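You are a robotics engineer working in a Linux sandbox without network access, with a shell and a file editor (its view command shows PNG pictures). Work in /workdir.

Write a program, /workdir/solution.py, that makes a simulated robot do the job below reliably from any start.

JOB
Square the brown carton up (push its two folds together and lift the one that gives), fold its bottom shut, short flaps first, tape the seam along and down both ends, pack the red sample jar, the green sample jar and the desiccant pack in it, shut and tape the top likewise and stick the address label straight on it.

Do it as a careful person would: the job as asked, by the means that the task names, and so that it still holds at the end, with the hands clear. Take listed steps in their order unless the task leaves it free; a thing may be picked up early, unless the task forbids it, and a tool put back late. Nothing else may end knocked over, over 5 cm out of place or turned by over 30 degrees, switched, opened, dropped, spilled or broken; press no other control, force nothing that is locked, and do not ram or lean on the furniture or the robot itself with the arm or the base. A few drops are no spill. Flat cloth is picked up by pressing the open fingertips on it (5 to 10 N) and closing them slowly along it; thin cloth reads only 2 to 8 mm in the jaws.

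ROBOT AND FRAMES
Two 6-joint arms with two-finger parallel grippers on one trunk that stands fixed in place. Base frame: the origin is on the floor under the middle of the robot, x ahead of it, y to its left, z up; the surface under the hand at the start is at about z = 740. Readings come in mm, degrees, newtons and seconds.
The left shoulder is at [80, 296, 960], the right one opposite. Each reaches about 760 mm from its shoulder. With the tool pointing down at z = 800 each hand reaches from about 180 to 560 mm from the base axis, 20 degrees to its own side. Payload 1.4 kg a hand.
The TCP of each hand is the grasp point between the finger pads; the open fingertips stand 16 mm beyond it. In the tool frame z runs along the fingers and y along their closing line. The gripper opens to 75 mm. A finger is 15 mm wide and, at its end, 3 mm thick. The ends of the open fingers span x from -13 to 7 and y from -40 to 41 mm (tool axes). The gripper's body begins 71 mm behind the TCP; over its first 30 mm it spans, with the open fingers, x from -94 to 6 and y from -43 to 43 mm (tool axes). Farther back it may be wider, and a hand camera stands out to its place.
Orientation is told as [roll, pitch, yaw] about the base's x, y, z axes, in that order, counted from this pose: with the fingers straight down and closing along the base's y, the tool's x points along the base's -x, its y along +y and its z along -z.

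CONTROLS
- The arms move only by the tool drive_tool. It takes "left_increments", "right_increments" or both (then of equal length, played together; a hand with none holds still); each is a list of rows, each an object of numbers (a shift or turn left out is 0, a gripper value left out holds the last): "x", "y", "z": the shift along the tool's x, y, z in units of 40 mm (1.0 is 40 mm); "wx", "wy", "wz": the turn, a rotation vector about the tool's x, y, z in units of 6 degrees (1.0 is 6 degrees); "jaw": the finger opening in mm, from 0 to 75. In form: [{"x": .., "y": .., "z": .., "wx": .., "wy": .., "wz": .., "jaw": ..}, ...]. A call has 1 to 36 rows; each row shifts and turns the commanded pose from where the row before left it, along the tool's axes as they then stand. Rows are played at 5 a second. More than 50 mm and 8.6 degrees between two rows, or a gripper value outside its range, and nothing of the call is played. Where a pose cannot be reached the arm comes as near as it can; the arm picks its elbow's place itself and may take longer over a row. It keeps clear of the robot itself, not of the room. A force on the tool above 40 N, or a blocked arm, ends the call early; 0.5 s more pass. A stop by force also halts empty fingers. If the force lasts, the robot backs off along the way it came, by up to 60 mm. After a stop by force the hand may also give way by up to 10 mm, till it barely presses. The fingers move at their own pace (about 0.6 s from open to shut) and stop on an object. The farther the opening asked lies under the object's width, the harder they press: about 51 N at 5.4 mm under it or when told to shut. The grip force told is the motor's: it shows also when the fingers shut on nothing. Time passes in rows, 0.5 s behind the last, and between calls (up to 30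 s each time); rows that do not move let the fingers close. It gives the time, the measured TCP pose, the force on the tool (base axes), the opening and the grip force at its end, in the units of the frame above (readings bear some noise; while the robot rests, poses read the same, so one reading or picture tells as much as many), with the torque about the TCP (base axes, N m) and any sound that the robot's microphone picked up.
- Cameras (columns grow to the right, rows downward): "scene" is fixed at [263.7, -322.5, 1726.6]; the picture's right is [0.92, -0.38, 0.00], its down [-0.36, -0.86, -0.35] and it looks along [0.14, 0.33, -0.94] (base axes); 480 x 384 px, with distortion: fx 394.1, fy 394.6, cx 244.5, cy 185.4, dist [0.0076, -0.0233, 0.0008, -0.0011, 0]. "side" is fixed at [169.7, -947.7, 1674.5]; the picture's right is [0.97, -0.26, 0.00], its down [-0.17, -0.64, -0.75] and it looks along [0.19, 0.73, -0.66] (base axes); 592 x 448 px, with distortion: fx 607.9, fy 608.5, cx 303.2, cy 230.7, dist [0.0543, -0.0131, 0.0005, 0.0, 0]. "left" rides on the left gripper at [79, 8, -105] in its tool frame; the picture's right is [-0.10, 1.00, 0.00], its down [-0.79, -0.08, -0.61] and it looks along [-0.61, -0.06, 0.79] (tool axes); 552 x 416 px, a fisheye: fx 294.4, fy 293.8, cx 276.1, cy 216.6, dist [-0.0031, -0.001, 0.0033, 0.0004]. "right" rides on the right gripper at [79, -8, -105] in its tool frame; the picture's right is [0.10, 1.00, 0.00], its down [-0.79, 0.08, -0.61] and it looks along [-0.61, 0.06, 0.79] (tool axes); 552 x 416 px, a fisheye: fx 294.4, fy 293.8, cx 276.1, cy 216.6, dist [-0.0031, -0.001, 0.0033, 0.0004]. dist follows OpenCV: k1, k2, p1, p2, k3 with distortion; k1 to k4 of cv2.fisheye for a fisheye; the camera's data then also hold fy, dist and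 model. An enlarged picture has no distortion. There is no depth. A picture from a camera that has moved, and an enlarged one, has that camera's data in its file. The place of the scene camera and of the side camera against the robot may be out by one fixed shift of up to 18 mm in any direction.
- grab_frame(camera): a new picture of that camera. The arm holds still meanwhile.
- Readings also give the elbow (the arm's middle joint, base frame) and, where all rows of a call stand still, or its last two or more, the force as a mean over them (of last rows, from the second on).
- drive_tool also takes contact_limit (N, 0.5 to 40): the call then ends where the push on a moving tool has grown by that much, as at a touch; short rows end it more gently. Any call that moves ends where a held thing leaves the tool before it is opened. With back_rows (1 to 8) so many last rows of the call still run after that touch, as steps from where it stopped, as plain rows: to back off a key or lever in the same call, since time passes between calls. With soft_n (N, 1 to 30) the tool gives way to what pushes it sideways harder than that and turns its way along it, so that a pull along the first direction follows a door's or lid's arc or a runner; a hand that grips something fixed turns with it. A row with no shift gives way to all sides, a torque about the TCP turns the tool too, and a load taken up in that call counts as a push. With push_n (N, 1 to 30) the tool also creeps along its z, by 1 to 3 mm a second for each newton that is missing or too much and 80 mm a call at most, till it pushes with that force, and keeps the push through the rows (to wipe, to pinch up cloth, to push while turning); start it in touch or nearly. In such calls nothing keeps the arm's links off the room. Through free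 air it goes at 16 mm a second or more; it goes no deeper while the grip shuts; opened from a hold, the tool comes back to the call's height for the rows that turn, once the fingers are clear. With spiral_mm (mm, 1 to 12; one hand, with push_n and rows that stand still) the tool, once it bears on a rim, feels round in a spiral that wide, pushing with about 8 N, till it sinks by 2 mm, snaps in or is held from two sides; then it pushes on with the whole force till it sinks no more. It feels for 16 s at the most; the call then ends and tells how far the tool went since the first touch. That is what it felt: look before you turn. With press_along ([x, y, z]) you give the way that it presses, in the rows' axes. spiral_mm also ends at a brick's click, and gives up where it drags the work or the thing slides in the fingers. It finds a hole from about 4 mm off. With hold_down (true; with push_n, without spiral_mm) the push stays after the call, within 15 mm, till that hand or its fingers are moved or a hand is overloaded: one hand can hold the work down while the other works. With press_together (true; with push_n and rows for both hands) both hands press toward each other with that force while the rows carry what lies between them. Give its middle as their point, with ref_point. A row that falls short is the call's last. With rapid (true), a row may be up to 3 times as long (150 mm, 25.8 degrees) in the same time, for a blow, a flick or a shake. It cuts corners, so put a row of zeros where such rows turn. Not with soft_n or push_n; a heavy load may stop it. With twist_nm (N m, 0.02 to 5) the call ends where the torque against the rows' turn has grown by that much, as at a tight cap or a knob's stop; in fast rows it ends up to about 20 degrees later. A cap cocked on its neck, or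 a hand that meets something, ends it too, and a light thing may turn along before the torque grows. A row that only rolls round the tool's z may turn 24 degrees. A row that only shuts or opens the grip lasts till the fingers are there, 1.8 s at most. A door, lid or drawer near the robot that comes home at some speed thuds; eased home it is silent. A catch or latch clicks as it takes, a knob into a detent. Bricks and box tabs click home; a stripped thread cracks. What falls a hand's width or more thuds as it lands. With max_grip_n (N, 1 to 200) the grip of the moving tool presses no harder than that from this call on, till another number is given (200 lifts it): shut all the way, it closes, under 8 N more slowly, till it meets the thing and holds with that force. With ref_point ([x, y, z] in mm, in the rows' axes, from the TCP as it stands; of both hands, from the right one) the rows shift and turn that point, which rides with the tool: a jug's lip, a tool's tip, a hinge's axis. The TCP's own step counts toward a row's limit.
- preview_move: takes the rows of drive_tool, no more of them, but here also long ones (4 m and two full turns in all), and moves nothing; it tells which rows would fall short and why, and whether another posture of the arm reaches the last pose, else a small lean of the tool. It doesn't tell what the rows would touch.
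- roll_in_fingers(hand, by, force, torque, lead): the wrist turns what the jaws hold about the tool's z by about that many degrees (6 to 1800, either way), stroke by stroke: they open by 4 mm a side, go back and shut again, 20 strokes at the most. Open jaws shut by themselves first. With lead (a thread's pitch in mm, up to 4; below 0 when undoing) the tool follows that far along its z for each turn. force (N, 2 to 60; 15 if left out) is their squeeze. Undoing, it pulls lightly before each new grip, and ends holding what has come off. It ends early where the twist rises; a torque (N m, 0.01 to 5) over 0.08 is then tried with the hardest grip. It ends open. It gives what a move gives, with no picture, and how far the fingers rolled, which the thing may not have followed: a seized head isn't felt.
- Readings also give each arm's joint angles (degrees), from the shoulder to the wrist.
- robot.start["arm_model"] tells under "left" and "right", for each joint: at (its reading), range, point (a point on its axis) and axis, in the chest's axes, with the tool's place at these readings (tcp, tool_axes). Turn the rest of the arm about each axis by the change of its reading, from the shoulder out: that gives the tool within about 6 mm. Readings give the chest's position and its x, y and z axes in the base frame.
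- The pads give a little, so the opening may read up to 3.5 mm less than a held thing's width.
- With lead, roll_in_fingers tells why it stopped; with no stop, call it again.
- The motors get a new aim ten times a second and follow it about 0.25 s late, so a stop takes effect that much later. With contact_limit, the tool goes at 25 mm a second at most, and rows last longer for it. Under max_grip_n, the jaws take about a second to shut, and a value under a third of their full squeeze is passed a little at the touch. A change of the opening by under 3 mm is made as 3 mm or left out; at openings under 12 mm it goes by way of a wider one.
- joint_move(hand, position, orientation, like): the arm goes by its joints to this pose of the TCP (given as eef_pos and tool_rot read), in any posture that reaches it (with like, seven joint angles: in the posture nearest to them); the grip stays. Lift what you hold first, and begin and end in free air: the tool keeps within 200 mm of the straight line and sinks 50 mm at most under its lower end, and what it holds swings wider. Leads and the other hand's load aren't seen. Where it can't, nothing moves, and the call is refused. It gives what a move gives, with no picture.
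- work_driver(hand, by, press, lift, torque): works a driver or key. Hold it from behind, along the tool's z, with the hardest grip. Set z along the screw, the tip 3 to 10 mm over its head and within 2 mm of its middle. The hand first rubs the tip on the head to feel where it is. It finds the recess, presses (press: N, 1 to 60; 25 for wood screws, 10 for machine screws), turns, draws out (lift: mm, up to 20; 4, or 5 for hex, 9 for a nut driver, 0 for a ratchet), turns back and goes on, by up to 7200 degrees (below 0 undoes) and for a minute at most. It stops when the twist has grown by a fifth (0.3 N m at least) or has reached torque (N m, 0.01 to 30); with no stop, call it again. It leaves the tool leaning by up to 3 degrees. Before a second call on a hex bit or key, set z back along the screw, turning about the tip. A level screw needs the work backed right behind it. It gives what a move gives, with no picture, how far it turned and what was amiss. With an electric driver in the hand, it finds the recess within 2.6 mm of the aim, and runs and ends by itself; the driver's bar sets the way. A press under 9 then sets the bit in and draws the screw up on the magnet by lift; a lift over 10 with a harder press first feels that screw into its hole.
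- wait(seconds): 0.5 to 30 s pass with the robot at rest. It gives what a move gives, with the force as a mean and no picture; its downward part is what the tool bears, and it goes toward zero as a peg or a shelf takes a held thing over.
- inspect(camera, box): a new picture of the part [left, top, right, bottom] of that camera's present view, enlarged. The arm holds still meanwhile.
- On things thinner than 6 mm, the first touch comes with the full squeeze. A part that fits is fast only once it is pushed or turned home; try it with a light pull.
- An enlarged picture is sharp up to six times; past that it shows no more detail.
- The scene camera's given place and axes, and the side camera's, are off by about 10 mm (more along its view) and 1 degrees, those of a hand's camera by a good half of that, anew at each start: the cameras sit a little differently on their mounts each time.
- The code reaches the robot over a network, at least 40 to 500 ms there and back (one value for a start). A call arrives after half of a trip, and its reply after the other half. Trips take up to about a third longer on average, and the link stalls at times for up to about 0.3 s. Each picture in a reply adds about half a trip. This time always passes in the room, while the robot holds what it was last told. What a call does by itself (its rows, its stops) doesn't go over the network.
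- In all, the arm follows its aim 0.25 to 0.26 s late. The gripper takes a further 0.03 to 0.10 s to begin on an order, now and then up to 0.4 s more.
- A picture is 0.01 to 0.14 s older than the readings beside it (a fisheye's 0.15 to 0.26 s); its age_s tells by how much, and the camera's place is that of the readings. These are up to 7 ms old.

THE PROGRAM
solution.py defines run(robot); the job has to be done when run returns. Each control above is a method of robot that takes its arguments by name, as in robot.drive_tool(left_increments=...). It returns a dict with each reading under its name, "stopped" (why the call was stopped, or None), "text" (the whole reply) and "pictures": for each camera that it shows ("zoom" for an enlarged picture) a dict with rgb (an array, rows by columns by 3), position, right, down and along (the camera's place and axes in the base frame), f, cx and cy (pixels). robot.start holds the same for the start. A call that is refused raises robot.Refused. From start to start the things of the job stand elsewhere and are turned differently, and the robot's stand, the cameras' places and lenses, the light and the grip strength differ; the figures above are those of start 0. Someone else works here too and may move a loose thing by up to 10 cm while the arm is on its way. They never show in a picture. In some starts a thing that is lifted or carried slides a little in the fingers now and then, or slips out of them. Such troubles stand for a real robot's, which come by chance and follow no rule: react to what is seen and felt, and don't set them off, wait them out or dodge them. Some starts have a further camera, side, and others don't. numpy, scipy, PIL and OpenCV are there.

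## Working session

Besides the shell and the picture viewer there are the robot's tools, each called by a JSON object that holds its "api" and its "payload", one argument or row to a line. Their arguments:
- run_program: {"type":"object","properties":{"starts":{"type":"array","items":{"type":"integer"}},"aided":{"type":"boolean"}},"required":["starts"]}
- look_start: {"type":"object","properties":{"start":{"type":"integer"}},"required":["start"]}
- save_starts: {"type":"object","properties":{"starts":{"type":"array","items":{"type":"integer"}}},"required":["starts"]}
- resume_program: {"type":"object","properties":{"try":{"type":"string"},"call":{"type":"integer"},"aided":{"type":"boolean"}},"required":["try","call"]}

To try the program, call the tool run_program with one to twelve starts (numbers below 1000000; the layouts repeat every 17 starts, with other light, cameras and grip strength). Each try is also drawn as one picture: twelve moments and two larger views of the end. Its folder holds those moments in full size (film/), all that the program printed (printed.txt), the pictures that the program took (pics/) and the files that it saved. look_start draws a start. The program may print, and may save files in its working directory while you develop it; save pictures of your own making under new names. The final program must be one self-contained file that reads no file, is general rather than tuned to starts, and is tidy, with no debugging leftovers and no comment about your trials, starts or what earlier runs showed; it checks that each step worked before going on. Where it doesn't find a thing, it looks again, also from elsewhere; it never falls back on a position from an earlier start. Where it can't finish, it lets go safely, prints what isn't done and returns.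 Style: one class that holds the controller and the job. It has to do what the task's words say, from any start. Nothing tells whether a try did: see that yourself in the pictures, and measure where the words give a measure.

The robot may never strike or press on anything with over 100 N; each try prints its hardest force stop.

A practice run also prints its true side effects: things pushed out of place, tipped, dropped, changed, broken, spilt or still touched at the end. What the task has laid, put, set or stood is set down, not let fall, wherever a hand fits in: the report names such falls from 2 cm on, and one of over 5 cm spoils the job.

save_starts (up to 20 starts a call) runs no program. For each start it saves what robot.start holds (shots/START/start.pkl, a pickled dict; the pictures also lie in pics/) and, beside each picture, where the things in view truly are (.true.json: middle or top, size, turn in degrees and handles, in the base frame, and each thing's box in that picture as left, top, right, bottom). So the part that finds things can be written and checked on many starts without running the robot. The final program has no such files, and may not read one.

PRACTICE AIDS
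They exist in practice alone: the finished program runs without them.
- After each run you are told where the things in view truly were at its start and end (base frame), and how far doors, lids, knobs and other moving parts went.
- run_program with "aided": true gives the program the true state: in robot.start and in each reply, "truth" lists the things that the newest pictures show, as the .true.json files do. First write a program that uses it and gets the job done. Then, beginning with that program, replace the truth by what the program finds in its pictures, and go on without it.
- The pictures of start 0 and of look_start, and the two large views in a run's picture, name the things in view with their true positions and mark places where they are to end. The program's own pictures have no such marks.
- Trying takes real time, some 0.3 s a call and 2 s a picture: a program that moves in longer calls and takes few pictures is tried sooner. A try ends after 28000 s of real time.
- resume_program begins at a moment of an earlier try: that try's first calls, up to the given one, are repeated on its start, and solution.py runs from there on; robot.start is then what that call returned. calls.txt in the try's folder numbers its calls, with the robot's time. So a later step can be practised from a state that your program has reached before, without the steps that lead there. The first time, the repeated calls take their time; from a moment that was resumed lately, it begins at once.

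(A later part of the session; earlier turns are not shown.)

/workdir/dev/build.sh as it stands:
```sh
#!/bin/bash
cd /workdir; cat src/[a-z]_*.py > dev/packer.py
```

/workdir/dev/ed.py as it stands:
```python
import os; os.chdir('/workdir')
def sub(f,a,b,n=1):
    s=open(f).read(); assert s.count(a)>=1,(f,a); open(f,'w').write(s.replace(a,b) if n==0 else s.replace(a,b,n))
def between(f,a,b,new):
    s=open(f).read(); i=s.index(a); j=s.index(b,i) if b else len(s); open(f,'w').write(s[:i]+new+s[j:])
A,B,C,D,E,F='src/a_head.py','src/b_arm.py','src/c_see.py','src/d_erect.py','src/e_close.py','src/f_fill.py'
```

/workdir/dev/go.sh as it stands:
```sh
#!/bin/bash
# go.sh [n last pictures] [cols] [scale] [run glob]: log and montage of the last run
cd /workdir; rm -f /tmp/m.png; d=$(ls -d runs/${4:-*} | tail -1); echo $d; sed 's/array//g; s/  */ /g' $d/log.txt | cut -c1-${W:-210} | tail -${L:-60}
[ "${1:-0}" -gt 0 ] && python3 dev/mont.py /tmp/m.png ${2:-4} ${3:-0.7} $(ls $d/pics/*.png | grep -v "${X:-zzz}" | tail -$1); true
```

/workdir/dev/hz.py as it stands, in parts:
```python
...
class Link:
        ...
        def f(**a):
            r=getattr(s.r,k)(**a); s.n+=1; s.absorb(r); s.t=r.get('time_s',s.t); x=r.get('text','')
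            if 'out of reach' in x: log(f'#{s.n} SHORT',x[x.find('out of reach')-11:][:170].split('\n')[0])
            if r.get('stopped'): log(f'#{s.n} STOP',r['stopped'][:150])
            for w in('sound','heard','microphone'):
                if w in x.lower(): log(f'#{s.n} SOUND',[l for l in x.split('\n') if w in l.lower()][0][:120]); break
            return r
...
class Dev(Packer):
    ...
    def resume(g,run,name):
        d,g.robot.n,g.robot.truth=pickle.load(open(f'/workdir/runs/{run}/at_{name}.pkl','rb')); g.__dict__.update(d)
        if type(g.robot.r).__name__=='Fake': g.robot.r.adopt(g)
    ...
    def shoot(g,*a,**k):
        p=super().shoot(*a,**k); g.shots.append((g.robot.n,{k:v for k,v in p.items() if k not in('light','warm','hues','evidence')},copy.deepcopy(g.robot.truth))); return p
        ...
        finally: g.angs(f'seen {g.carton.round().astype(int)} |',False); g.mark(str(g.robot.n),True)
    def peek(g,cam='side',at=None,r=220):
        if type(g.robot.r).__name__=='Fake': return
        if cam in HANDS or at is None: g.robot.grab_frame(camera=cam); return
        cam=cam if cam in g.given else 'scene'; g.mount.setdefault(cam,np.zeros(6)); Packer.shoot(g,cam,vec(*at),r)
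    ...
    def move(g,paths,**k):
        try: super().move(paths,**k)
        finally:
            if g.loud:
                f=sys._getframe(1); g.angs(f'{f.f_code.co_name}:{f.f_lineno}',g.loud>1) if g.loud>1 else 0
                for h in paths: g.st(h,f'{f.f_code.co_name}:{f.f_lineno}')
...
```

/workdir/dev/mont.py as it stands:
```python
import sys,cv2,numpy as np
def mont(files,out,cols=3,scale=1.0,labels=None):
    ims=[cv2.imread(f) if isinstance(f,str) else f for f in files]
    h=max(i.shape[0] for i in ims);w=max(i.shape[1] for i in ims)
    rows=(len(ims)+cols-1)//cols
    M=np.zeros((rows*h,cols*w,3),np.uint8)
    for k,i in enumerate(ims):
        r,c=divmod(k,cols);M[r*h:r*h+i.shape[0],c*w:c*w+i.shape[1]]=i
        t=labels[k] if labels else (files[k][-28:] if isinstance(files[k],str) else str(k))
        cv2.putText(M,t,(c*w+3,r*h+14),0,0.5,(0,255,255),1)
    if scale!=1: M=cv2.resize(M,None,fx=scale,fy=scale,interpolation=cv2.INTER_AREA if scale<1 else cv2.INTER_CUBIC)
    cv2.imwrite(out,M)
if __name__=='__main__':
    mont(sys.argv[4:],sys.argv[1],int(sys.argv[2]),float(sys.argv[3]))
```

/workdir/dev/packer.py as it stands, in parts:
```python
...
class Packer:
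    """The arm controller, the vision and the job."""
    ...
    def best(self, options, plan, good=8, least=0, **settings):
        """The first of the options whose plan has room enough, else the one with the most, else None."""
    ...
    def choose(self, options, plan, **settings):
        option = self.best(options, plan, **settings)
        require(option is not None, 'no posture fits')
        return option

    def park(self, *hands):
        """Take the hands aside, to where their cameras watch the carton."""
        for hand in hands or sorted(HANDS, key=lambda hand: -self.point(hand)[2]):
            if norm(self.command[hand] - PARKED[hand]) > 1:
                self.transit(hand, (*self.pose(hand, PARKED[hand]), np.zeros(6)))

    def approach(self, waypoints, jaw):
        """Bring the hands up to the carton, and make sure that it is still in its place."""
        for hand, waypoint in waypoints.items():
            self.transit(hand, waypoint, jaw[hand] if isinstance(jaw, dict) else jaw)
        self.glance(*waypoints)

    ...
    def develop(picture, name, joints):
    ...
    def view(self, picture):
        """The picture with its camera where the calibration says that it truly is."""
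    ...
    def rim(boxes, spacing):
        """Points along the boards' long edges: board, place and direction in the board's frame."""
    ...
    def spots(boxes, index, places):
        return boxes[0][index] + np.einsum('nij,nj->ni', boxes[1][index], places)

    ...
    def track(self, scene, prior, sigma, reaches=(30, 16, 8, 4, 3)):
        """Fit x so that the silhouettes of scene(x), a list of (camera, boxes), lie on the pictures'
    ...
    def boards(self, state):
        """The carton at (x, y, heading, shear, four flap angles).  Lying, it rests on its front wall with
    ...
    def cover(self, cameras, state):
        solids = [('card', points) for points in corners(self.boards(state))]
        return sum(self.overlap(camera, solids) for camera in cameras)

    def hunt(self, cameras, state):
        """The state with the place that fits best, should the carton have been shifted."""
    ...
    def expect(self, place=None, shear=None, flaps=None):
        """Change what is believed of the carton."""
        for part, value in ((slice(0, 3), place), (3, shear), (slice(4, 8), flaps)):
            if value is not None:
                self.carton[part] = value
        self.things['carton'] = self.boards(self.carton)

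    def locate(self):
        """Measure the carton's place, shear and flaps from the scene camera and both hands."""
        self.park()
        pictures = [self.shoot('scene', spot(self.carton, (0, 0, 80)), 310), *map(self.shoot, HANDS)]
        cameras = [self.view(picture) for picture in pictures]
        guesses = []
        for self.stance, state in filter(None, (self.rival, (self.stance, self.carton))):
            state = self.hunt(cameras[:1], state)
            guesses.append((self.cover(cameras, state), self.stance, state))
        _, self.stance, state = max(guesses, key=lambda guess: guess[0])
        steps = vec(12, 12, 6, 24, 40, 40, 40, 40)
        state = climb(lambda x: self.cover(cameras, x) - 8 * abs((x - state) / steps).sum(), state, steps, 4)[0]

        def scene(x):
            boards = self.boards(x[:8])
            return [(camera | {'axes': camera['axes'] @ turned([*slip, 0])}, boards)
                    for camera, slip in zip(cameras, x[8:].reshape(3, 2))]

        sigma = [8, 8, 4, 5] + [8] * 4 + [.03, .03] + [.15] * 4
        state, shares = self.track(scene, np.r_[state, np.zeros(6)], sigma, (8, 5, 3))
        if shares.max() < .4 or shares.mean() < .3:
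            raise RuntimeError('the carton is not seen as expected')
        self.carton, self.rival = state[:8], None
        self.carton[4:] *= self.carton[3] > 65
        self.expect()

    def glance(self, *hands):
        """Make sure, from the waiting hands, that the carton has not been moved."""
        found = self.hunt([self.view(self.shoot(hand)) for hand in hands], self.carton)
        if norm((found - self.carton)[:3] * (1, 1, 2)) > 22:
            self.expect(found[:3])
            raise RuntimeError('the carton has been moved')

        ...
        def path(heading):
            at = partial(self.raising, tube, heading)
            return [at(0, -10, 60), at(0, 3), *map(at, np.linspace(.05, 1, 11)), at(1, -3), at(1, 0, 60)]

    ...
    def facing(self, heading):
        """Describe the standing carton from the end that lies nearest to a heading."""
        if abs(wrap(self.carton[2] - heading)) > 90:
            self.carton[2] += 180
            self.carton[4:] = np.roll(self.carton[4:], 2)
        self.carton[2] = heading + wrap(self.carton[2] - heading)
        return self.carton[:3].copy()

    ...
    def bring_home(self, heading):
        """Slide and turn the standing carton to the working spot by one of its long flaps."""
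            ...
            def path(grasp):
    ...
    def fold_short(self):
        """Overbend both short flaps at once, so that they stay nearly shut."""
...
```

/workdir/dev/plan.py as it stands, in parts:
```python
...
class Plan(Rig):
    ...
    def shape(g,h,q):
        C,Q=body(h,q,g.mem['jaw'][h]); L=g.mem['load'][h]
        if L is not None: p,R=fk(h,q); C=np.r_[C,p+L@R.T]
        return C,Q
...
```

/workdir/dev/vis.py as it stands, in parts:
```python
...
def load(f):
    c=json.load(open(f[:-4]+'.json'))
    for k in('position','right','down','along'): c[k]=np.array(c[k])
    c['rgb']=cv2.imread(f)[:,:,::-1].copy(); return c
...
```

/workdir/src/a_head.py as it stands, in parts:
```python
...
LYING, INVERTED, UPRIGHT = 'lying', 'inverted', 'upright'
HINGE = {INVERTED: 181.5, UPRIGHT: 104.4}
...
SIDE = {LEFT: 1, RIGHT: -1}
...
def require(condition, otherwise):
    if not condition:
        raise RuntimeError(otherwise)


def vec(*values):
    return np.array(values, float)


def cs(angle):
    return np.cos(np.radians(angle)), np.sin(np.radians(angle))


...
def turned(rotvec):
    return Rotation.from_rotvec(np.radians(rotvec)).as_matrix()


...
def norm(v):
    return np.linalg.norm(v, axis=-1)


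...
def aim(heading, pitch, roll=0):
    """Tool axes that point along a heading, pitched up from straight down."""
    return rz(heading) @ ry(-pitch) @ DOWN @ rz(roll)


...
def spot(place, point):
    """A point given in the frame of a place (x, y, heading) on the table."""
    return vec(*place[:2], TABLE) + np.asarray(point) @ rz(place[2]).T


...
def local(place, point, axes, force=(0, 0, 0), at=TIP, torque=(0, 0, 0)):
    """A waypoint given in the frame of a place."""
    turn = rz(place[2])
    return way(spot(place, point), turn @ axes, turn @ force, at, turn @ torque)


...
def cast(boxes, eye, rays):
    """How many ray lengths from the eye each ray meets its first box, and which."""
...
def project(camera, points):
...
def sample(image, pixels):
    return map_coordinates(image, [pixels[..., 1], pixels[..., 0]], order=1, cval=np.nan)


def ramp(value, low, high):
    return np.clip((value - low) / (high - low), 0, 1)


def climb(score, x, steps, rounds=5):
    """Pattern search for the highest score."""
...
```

{"api": "resume_program", "payload": {
  "try": "055_start0",
  "call": 87,
  "aided": true
}}

```text
start 0: the program ran to its end; ended at 280 s after 54 calls; force stops 0; side effects: none; picture: runs/060_start0/film.png
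truly, at the start (base frame, mm): brown carton middle [412.0, -70.0, 742.0], turned -90.0 degrees; red sample jar middle [300.0, 237.0, 760.0], turned 121.0 degrees; brown carton inside top [367.0, -70.0, 823.0], turned -90.0 degrees; green sample jar middle [424.0, 189.0, 760.0], turned -6.0 degrees; desiccant pack middle [430.0, 304.0, 752.0], turned -174.0 degrees; address label middle [527.0, 190.0, 815.0], turned -90.0 degrees; brown carton left bottom flap middle [325.0, -35.0, 748.0], turned to 0.0 degrees (shut 90.0, open 0.0); brown carton front bottom flap middle [321.0, -70.0, 742.0], turned to 0.0 degrees (shut 90.0, open 0.0); brown carton left wall middle [412.0, -35.0, 748.0], turned to 2.0 degrees (shut 90.0, open 0.0); brown carton back bottom flap middle [321.0, -230.0, 751.0], turned to 0.0 degrees (shut 90.0, open 0.0); brown carton right bottom flap middle [324.0, -265.0, 745.0], turned to -0.0 degrees (shut 90.0, open 0.0); brown carton back wall middle [412.0, -230.0, 751.0], turned to 178.0 degrees (shut 90.0, open 0.0); brown carton left top flap middle [499.0, -35.0, 748.0], turned to 0.0 degrees (shut 90.0, open 0.0); brown carton front top flap middle [503.0, -70.0, 742.0], turned to 0.0 degrees (shut 90.0, open 0.0); brown carton right wall middle [412.0, -265.0, 745.0], turned to 2.0 degrees (shut 90.0, open 0.0); brown carton back top flap middle [503.0, -230.0, 751.0], turned to 0.0 degrees (shut 90.0, open 0.0)
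truly, at the end (base frame, mm): brown carton middle [365.0, -41.0, 871.0], turned -92.0 degrees; red sample jar middle [300.0, 237.0, 760.0], turned 121.0 degrees; brown carton inside top [447.0, -43.0, 916.0], turned -92.0 degrees; green sample jar middle [424.0, 189.0, 760.0], turned -6.0 degrees; desiccant pack middle [430.0, 304.0, 752.0], turned -174.0 degrees; address label middle [527.0, 190.0, 815.0], turned -90.0 degrees; brown carton left wall middle [451.0, 70.0, 871.0], turned to 87.6 degrees (shut 90.0, open 0.0); brown carton right bottom flap middle [443.0, -162.0, 959.0], turned to 1.4 degrees (shut 90.0, open 0.0); brown carton front bottom flap middle [364.0, -41.0, 963.0], turned to -1.3 degrees (shut 90.0, open 0.0); brown carton left bottom flap middle [448.0, 30.0, 914.0], turned to 95.6 degrees (shut 90.0, open 0.0); label feeder middle [553.0, 190.0, 777.0], turned -90.0 degrees; brown carton left top flap middle [451.0, 70.0, 784.0], turned to 0.0 degrees (shut 90.0, open 0.0); brown carton right wall middle [443.0, -163.0, 871.0], turned to 87.6 degrees (shut 90.0, open 0.0); brown carton back bottom flap middle [529.0, -53.0, 963.0], turned to -0.4 degrees (shut 90.0, open 0.0); brown carton back wall middle [529.0, -53.0, 871.0], turned to 92.4 degrees (shut 90.0, open 0.0); brown carton front top flap middle [366.0, -41.0, 780.0], turned to 1.0 degrees (shut 90.0, open 0.0)
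truly, parts that move: brown carton left bottom flap turns from 90 (shut) to 0 (open) degrees: 0 at the start, 0 to 113 on the way, 95.6 at the end; brown carton front bottom flap turns from 90 (shut) to 0 (open) degrees: 0 at the start, -1.8 to 0.1 on the way, -1.3 at the end; brown carton left wall turns from 90 (shut) to 0 (open) degrees: 2 at the start, 2 to 93.7 on the way, 87.6 at the end; brown carton back bottom flap turns from 90 (shut) to 0 (open) degrees: 0 at the start, -2.3 to 0 on the way, -0.4 at the end; brown carton right bottom flap turns from 90 (shut) to 0 (open) degrees: -0 at the start, -0 to 1.4 on the way, 1.4 at the end; brown carton back wall turns from 90 (shut) to 0 (open) degrees: 178 at the start, 86.3 to 178 on the way, 92.4 at the end; brown carton left top flap turns from 90 (shut) to 0 (open) degrees: 0 at the start, 0 to 0 on the way, 0 at the end; brown carton front top flap turns from 90 (shut) to 0 (open) degrees: 0 at the start, 0 to 1.4 on the way, 1 at the end
```

```bash
cd /workdir; L=100 W=170 bash dev/go.sh | grep -v "lock_tube.*tip"
```

```text
runs/060_start0
#93 lock_tube:1104 rw=35 [ 447.9 -194.3 -91.4] z=790 tilt=0
#95 lock_tube:1105 rw=37 [ 447.9 -187.8 -92.4] z=792 tilt=0
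#97 lock_tube:1106 rw=86 [ 451.3 -131.8 -90.4] z=836 tilt=6
#99 lock_tube:1107 rw=94 [ 450.3 -130.8 -91.4] z=824 tilt=0
#101 lock_tube:1109 rw=94 [ 450.3 -130.8 -91.4] z=824 tilt=0
#103 lock_tube:1109 rw=92 [ 450.3 -133.8 -91.4] z=824 tilt=0
#105 lock_tube:1118 rw=92 [ 450.3 -133.8 -91.4] z=824 tilt=0
#108 lock_tube:1120 lbf=113 rw=90 [ 450.8 -136.3 -91.4] z=824 tilt=0
#110 lock_tube:1122 lbf=58 rw=90 [ 450.8 -136.3 -91.4] z=824 tilt=0
#112 lock_tube:1123 lbf=58 rw=87 [ 451.2 -140.3 -91.4] z=824 tilt=0
== a call 112 t=220.3
#117 seen [ 451 -142 -1 86 0 50 0 1] | lbf=58 rw=87 [ 451.2 -140.3 -91.4] z=824 tilt=0
== square_up call 117 t=228.2
#129 seen [ 441 -132 88 94 0 85 -3 11] | lbf=58 rw=86 [ 439.3 -130.7 -92.4] z=871 tilt=90
== stand_up call 129 t=249.5
#141 seen [442 -51 88 93 -1 116 37 10] | lbf=96 rw=88 [440.4 -50.2 -92.4] z=871 tilt=90
FAILED RuntimeError('the short flaps do not stay in') ['fold_short:1245', 'require:49'] 
 require(self.carton[[5, 7]].min() > 58, 'the short flaps do not stay in')
== failed call 141 t=279.1
```

```bash
cd /workdir; cat dev/ov.py | head -30; cat > dev/look.py <<'E'
"look.py RUN CALL... : the three locate pictures with the believed carton drawn in"
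import sys; sys.path.insert(0,'/workdir/dev')
from hz import *
from mont import mont
def state(run,n):
    g=Packer.__new__(Packer); d,_,truth=pickle.load(open(f'/workdir/runs/{run}/at_{n}.pkl','rb')); g.__dict__.update(d); g.clouds={}; g.truth=truth; return g
def shots(g,run,lo,hi):
    return [g.view(g.develop(p,p['name'],p['joints'])) for k,p,t in pickle.load(open(f'/workdir/runs/{run}/shots.pkl','rb')) if lo<=k<=hi]
def draw(cam,B,col=(0,255,0),im=None):
    im=cam['rgb'][...,::-1].copy() if im is None else im
    index,places,_=Packer.rim(B,9); P=Packer.spots(B,index,places); vis=cast(B,cam['position'],P-cam['position'])[0]>.995
    for u in project(cam,P[vis]):
        if 0<=u[0]<im.shape[1] and 0<=u[1]<im.shape[0]: im[int(u[1]+.5),int(u[0]+.5)]=col
    return im
def crop(cam,im,c,r=230,size=400):
    u=project(cam,c); h=r*cam['f']/norm(c-cam['position']); M=np.array([[size/2/h,0,size/2-u[0]*size/2/h],[0,size/2/h,size/2-u[1]*size/2/h]])
    return cv2.warpAffine(im,M,(size,size))
if __name__=='__main__':
    run=sys.argv[1]; ims=[]
    for n in map(int,sys.argv[2:]):
        g=state(run,n); ims+=[crop(c,draw(c,g.boards(g.carton)),spot(g.carton,(0,0,110))) for c in shots(g,run,n-2,n)]
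    mont(ims,'/tmp/m.png',3,1)
E
python3 dev/look.py 060_start0 129 141
```

```text
"overlay truth panels on a picture: ov.py run n pic"
import sys,pickle; sys.path.insert(0,'/workdir/dev')
from vis import *; from rig import *
def panels(truth):
    o={}
    for t in truth:
        if 'pivot' in t:
            p,c,a=A(*t['pivot']),A(*t['centre']),A(*t['axis']); d=c-p; s=d@a; p=p+a*s; d=d-a*s; n=t['name']
            hl=(50.5 if 'back' in n else 47) if 'wall' in n else (115 if 'front' in n or 'back' in n else 79)
            o[n[13:]]=np.array([p-a*hl,p+a*hl,p+a*hl+2*d,p-a*hl+2*d])
    return o
def draw(c,Ps,col=(0,255,0),s=2,im=None):
    if im is None: im=cv2.resize(c['rgb'][:,:,::-1],None,fx=s,fy=s,interpolation=cv2.INTER_CUBIC)
    for P in Ps:
        L=np.concatenate([np.linspace(a,b,12) for a,b in zip(P,np.roll(P,-1,0))]); u=(project(c,L)+.5)*s-.5
        cv2.polylines(im,[np.round(u).astype(np.int32)],True,col,1)
    return im
if __name__=='__main__':
    import glob
    d=glob.glob(f'/workdir/runs/{sys.argv[1]}*')[0]; st=pickle.load(open(f'{d}/st{sys.argv[2]}.pkl','rb')); c=load(glob.glob(f'{d}/pics/{sys.argv[3]}*.png')[0])
    im=draw(c,panels(st['truth']).values())
    for h in H:
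        p,R=A(*st[h+'_eef_pos']),rpy2R(st[h+'_tool_rot']); w=st[h+'_grip_width']/2
        for y in(w,-w): draw(c,[p+np.array([(2,y,16),(-8,y,16),(-33,y,-8),(-57,y,-27),(0,y,-40)])@R.T],(255,0,255),im=im)
        print(h,p,w)
    cv2.imwrite('/tmp/m.png',im)
```

View /tmp/m.png

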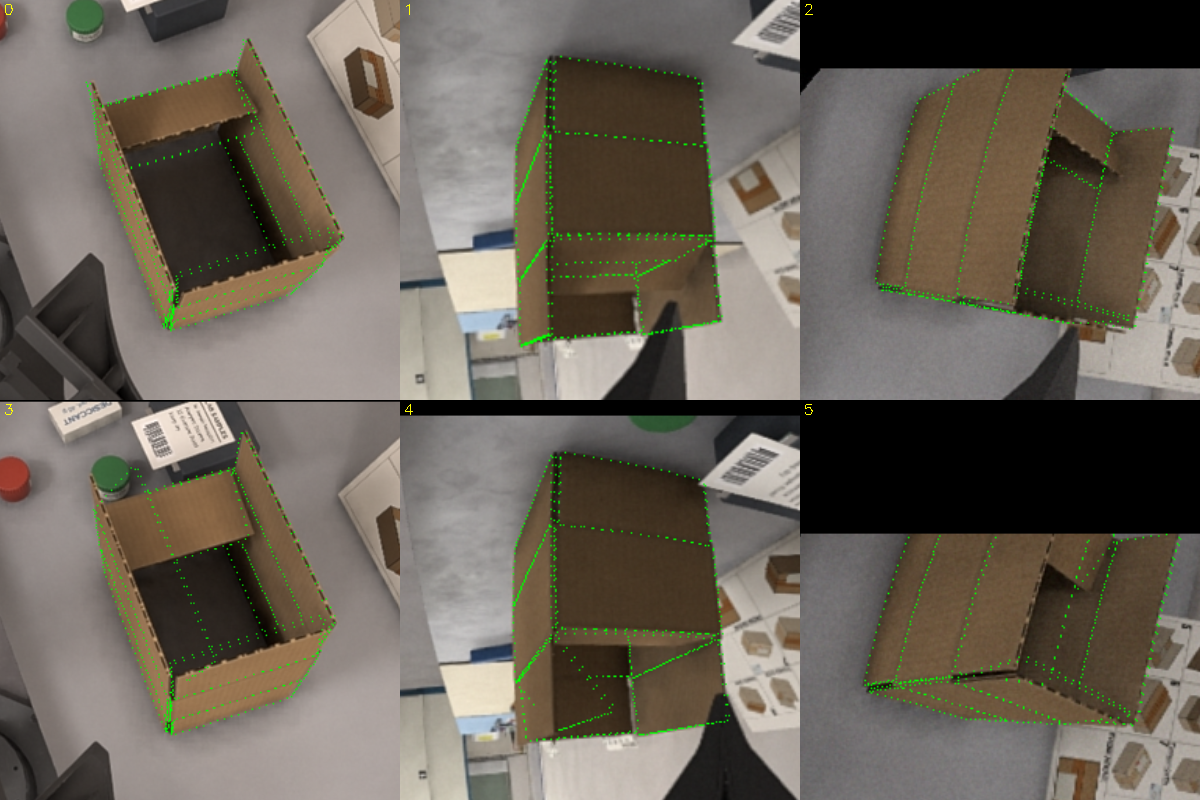

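```bash
cd /workdir; python3 - <<'E'
import sys; sys.path.insert(0,'dev')
from ed import *
between(C,"    def locate(self):","    def glance",'''    def contrast(self, cameras, state, k):
        """How well the free edge of one flap lies on edges in the pictures."""
        boards = self.boards(state)
        centre, axes, half = (part[3 * k + 2 - (self.stance == LYING)] for part in boards)
        points = centre + (np.c_[np.linspace(-.92, .92, 24), np.zeros(24), np.ones(24)] * half) @ axes.T
        total = 0
        for camera in cameras:
            rays = points - camera['position']
            out = np.cross(rays, axes[:, 0])
            out *= (np.sign(out @ axes[:, 2]) / norm(out))[:, None]
            pixels = project(camera, points + out * vec(-5, -3, 0, 3, 5)[:, None, None])
            light, warm = sample(camera['light'], pixels), sample(camera['warm'], pixels)
            step = sum(abs(image[:2].mean(0) - image[3:].mean(0)) for image in (light, warm / 2))
            flutes = abs(np.gradient(light[2])) - abs(np.gradient(light[0])) / 2 - abs(np.gradient(light[4])) / 2
            value = (np.minimum(step, .3) + np.clip(2 * flutes, 0, .3)) * ramp(warm[:3].max(0), .2, .4)
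            seen = (cast(boards, camera['position'], rays)[0] > 1 - 7 / norm(rays)) & np.isfinite(value)
            total += np.where(seen, value, .1).mean()
        return total

    def fit_flaps(self, cameras, state, angles):
        """The state with each flap at the angle that fits the pictures best."""
        for k in (0, 2, 1, 3):
            trials = np.tile(state, (len(angles), 1))
            trials[:, 4 + k] = angles
            state = max(trials, key=lambda x: self.contrast(cameras, x, k) - abs(x - state).sum() / 600)
        return state

    def measure(self, cameras):
        """Fit the carton's stance, place, shear and flaps to some pictures; returns the shares that agree."""
        guesses = []
        for self.stance, state in filter(None, (self.rival, (self.stance, self.carton))):
            state = self.hunt(cameras[:1], state)
            guesses.append((self.cover(cameras, state), self.stance, state))
        _, self.stance, state = max(guesses, key=lambda guess: guess[0])
        steps, flaps = vec(12, 12, 6, 24), state[4:]
        state = np.r_[climb(lambda x: self.cover(cameras, np.r_[x, flaps]), state[:4], steps, 4)[0], flaps]

        def scene(x):
            boards = self.boards(x[:8])
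            return [(camera | {'axes': camera['axes'] @ turned([*slip, 0])}, boards)
                    for camera, slip in zip(cameras, x[8:].reshape(3, 2))]

        x, sigma = np.r_[state, np.zeros(6)], [8, 8, 4, 5] + [3] * 4 + [.03, .03] + [.15] * 4
        for reaches in ((10, 6, 3), (5, 3)):
            x = self.track(scene, np.r_[x[:8], np.zeros(6)], sigma, reaches)[0]
            if abs(x[3] - 90) < 45:
                x[:8] = self.fit_flaps([camera for camera, boards in scene(x)], x[:8], np.arange(-20, 121, 2.5))
        x, shares = self.track(scene, x, sigma, (3,))
        require(shares.max() > .4 and shares.mean() > .3, 'the carton is not seen as expected')
        self.carton, self.rival = x[:8], None
        self.expect()
        return shares

    def locate(self):
        """Look at the carton with the scene camera and both hands."""
        self.park()
        pictures = [self.shoot('scene', spot(self.carton, (0, 0, 80)), 310), *map(self.shoot, HANDS)]
        self.measure([self.view(picture) for picture in pictures])

''')
sub('dev/hz.py',"    def peek(g","""    def measure(g,cams):
        pickle.dump((g.stance,g.carton.copy(),g.rival),open(f'prior_{g.robot.n}.pkl','wb')); g.shares=super().measure(cams)
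    def peek(g""")
E
bash dev/build.sh
cat > dev/remeasure.py <<'E'
"remeasure.py RUN:CALL[:flaps] ... : run measure() again on the saved pictures"
from look import *
ims=[]
for a in sys.argv[1:]:
    run,n,*f=a.split(':'); n=int(n); g=state(run,n); cams=shots(g,run,n-2,n); p=f'/workdir/runs/{run}/prior_{n}.pkl'
    if os.path.exists(p): g.stance,g.carton,g.rival=pickle.load(open(p,'rb'))
    if f: g.carton[4:]=eval(f[0])
    prior=g.carton.copy(); t0=time.process_time()
    try: sh=g.measure(cams)
    except RuntimeError as e: sh=e
    print(a,prior.round().astype(int),'->',g.stance[:3],g.carton.round().astype(int),np.round(sh*100) if not isinstance(sh,Exception) else sh,f'{time.process_time()-t0:.1f}s |',*[''.join(w[0] for w in k.split())+'='+str(round(t['now'])) for k,t in sorted(g.truth.items()) if 'now' in t and abs(t['now'])>3.5 and k not in('back wall','left wall')])
    ims+=[crop(c,draw(c,g.boards(g.carton)),spot(g.carton,(0,0,110))) for c in cams]
mont(ims[-6:],'/tmp/m.png',3,1)
E
cd dev; python3 remeasure.py 060_start0:117:0,50,0,0 060_start0:129:0,50,0,0 060_start0:141:0,76,0,76 059_start0:113:0,39,0,0 059_start0:125:0,24,0,0 059_start0:137:0,76,0,76
```

```text
060_start0:117:0,50,0,0 [ 451 -142   -1   86    0   50    0    0] -> lyi [ 451 -142   -1   86    0   58    1    1] [90. 82. 79.] 1.0s | lbf=58 rw=87
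060_start0:129:0,50,0,0 [ 441 -132   88   94    0   50    0    0] -> inv [ 441 -132   88   94    0   60   -1    0] [65. 73. 62.] 1.0s | lbf=58 rw=86
060_start0:141:0,76,0,76 [442 -51  88  93   0  76   0  76] -> inv [442 -52  88  92   0 105   0   0] [62. 78. 53.] 1.0s | lbf=96 rw=88
059_start0:113:0,39,0,0 [ 464 -134  -10   76    0   39    0    0] -> lyi [ 464 -133  -10   76   -1   24   -3    2] [78. 85. 85.] 1.0s | lbf=22 rw=76
059_start0:125:0,24,0,0 [ 434 -130   93  109    0   24    0    0] -> inv [ 434 -130   93  108    1   25   -6   -1] [59. 70. 65.] 0.9s | fbf=-5 lbf=22 rw=72
059_start0:137:0,76,0,76 [ 361 -246   92  130    0   76    0   76] -> inv [ 362 -247   92  130    1   23  -13    2] [54. 71. 89.] 0.9s | fbf=-13 lbf=22 rw=50
```

```bash
cd /workdir; python3 - <<'E'
import sys; sys.path.insert(0,'dev')
from ed import *
between(E,"    def fold_short(self):","    def fold_long",'''    def fold_short(self):
        """Overbend both short flaps at once, so that they stay nearly shut.  One that is ahead is pressed
        nearer to its hinge and harder, which keeps the carton from sliding."""
        if self.carton[[5, 7]].min() > 64:
            return
        self.bring_home(90)
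        place, rest = self.facing(90), dict(zip(HANDS, self.carton[[5, 7]]))

        def tip(hand, posture, angle, off=4, share=0):
            lead = max(min(rest[hand], 60) - angle, 0)
            (c, s), side, radius = cs(angle + lead), SIDE[hand], 62 - lead / 3.5
            point = (side * (116 - radius * s + off * c), 0, HINGE[self.stance] - 3 + radius * c + off * s)
            axes = aim(90 + 90 * side + posture[0] * side, posture[1] - max(angle, 0) / 12)
            return local(place, point, axes, vec(-side * c, 0, -s) * share * 330 / radius)

        def tips(posture):
            first = min(rest.values())
            return {hand: [tip(hand, posture, first, 40), tip(hand, posture, first, 10),
                           *(tip(hand, posture, first + (122 - first) * f, 4, min(1, .3 + 5 * f)) for f in np.linspace(0, 1, 15)),
                           tip(hand, posture, 102), tip(hand, posture, 82, 10), tip(hand, posture, 72, 45)]
                    for hand in HANDS}

        paths = tips(self.choose([(skew, pitch) for skew in (0, 15, 30) for pitch in (52, 45, 38)], tips, opening=0))
        self.approach({hand: path[0] for hand, path in paths.items()}, 0)
        self.move({hand: path[1:-3] for hand, path in paths.items()}, step=8, hold=2)
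        self.carton[[5, 7]] = 76
        self.expect()
        self.move({hand: path[-3:] for hand, path in paths.items()})
        self.locate()
        require(self.carton[[5, 7]].min() > 64, 'the short flaps do not stay in')

''')
E
bash dev/build.sh
cat > solution.py <<'E'
import sys; sys.path.insert(0,'/workdir/dev')
from hz import *
def run(robot):
    g=Dev(robot); g.resume('060_start0','129'); g.carton[4:]=0,58,0,0; g.loud=2
    g.steps('fold_short','fold_long',lambda g:setattr(g,'loud',0),'tape','turn_over','pack:red','pack:green','pack:pack','fold_short2','fold_long2','tape2')
E
python3 dev/dry.py 0
```

```text
-- start 0
  tight fold_long 1302 {'apart': -3}
  tight fold_long 1323 {'apart': 1}
  tight tape 1417 {'apart': -1}
 carry red right 45 [295. 235.  60.] [ 514.  -171.3  -35. ]
 carry green left 40 [419. 185.   0.] [321.   0. -30.]
 carry green right 10 [321.   0.  60.] [ 467.3 -138.6  -35. ]
 carry pack left 10 [425. 301.   6.] [301.  40.  60.]
 carry pack right 30 [301.  40.  60.] [455. -68.  90.]
  tight fold_short 1275 {'apart': 1}
  tight fold_long 1302 {'apart': 3}
  tight fold_long 1306 {'l:feeder': -2}
  tight fold_long 1323 {'apart': 2}
  tight fold_long 1325 {'apart': 2}
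  tight tape 1417 {'apart': 0}
== tape2 call 318 t=619 cpu=12
```

{"api": "resume_program", "payload": {
  "try": "060_start0",
  "call": 129,
  "aided": true
}}

```text
start 0: the program ran to its end; ended at 329 s after 42 calls; force stops 0; side effects: parcel back is still touched; picture: runs/061_start0/film.png
truly, at the start (base frame, mm): brown carton middle [412.0, -70.0, 742.0], turned -90.0 degrees; red sample jar middle [300.0, 237.0, 760.0], turned 121.0 degrees; brown carton inside top [367.0, -70.0, 823.0], turned -90.0 degrees; green sample jar middle [424.0, 189.0, 760.0], turned -6.0 degrees; desiccant pack middle [430.0, 304.0, 752.0], turned -174.0 degrees; address label middle [527.0, 190.0, 815.0], turned -90.0 degrees; brown carton left bottom flap middle [325.0, -35.0, 748.0], turned to 0.0 degrees (shut 90.0, open 0.0); brown carton front bottom flap middle [321.0, -70.0, 742.0], turned to 0.0 degrees (shut 90.0, open 0.0); brown carton left wall middle [412.0, -35.0, 748.0], turned to 2.0 degrees (shut 90.0, open 0.0); brown carton back bottom flap middle [321.0, -230.0, 751.0], turned to 0.0 degrees (shut 90.0, open 0.0); brown carton right bottom flap middle [324.0, -265.0, 745.0], turned to -0.0 degrees (shut 90.0, open 0.0); brown carton back wall middle [412.0, -230.0, 751.0], turned to 178.0 degrees (shut 90.0, open 0.0); brown carton left top flap middle [499.0, -35.0, 748.0], turned to 0.0 degrees (shut 90.0, open 0.0); brown carton front top flap middle [503.0, -70.0, 742.0], turned to 0.0 degrees (shut 90.0, open 0.0); brown carton right wall middle [412.0, -265.0, 745.0], turned to 2.0 degrees (shut 90.0, open 0.0); brown carton back top flap middle [503.0, -230.0, 751.0], turned to 0.0 degrees (shut 90.0, open 0.0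)
truly, at the end (base frame, mm): brown carton middle [315.0, -244.0, 871.0], turned -52.0 degrees; red sample jar middle [300.0, 237.0, 760.0], turned 121.0 degrees; brown carton inside top [379.0, -193.0, 916.0], turned -52.0 degrees; green sample jar middle [424.0, 189.0, 760.0], turned -6.0 degrees; desiccant pack middle [430.0, 304.0, 752.0], turned -174.0 degrees; address label middle [527.0, 190.0, 815.0], turned -90.0 degrees; brown carton back wall middle [447.0, -147.0, 871.0], turned to 92.4 degrees (shut 90.0, open 0.0); brown carton left bottom flap middle [332.0, -136.0, 924.0], turned to 81.6 degrees (shut 90.0, open 0.0); brown carton back bottom flap middle [430.0, -161.0, 956.0], turned to 32.5 degrees (shut 90.0, open 0.0); brown carton right bottom flap middle [429.0, -254.0, 919.0], turned to 88.7 degrees (shut 90.0, open 0.0); brown carton left wall middle [308.0, -104.0, 871.0], turned to 87.6 degrees (shut 90.0, open 0.0); brown carton back top flap middle [448.0, -146.0, 780.0], turned to -1.5 degrees (shut 90.0, open 0.0); brown carton front bottom flap middle [314.0, -244.0, 963.0], turned to -1.2 degrees (shut 90.0, open 0.0); brown carton right wall middle [453.0, -287.0, 871.0], turned to 87.6 degrees (shut 90.0, open 0.0); brown carton right top flap middle [453.0, -287.0, 784.0], turned to -0.0 degrees (shut 90.0, open 0.0); brown carton left top flap middle [308.0, -104.0, 784.0], turned to 0.0 degrees (shut 90.0, open 0.0)
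truly, parts that move: brown carton left bottom flap turns from 90 (shut) to 0 (open) degrees: 0 at the start, 0 to 137.6 on the way, 81.6 at the end; brown carton front bottom flap turns from 90 (shut) to 0 (open) degrees: 0 at the start, -1.8 to 0.1 on the way, -1.2 at the end; brown carton left wall turns from 90 (shut) to 0 (open) degrees: 2 at the start, 2 to 93.7 on the way, 87.6 at the end; brown carton back bottom flap turns from 90 (shut) to 0 (open) degrees: 0 at the start, -2.3 to 62.2 on the way, 32.5 at the end; brown carton right bottom flap turns from 90 (shut) to 0 (open) degrees: -0 at the start, -0 to 133.9 on the way, 88.7 at the end; brown carton back wall turns from 90 (shut) to 0 (open) degrees: 178 at the start, 86.3 to 178 on the way, 92.4 at the end; brown carton left top flap turns from 90 (shut) to 0 (open) degrees: 0 at the start, 0 to 0 on the way, 0 at the end; brown carton front top flap turns from 90 (shut) to 0 (open) degrees: 0 at the start, -0.2 to 1.4 on the way, 0 at the end
```

```bash
cd /workdir; L=130 W=150 bash dev/go.sh | grep -v "fold.*tip"
```

```text
runs/061_start0
#135 fold_short:1275 lbf=138 rbf=134 rw=88 [ 440.3 -130.7 -92.4] z=871 tilt=90
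#137 fold_short:1278 lbf=91 rbf=93 rw=88 [ 440.8 -130.2 -92.4] z=871 tilt=90
#142 seen [ 442 -131 88 92 -2 85 -2 81] | lbf=91 rbf=93 rw=88 [ 440.8 -130.2 -92.4] z=871 tilt=90
== fold_short call 142 t=277.1
#148 fold_long:1299 lbf=103 rbf=112 rw=88 [ 441.3 -129.7 -92.4] z=871 tilt=90
#150 fold_long:1300 lbf=103 rbf=112 rw=88 [ 441.3 -129.7 -92.4] z=871 tilt=90
#153 fold_long:1302 bbf=32 lbf=102 rbf=112 rw=88 [ 446.3 -129.2 -93.4] z=871 tilt=90
#155 fold_long:1303 bbf=50 lbf=85 rbf=90 rw=88 [ 449.3 -132.8 -92.4] z=871 tilt=90
#158 fold_long:1306 bbf=41 lbf=84 rbf=89 rw=88 [ 450.3 -135.8 -91.4] z=872 tilt=90
#160 fold_long:1310 bbf=62 lbf=87 rbf=89 rw=88 [ 463.3 -128.4 -34.4] z=871 tilt=90
#163 fold_long:1313 bbf=62 lbf=87 rbf=89 rw=88 [ 462.3 -128.9 -34.4] z=871 tilt=90
#166 fold_long:1315 bbf=36 lbf=83 rbf=89 rw=88 [ 415.6 -157.5 -43.4] z=871 tilt=90
#168 fold_long:1316 bbf=32 lbf=82 rbf=89 rw=88 [ 373.8 -196.2 -51.4] z=871 tilt=90
#170 SHORT 
#171 fold_long:1321 bbf=32 lbf=82 rbf=89 rw=88 [ 372.8 -198.7 -52.4] z=871 tilt=90
FAILED RuntimeError('a move fell short') ['fold_long:1321', 'move:67', 'move:385', 'play:359', 'drive:343'] 
 self.drive(**arguments)
== failed call 171 t=328.9
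```

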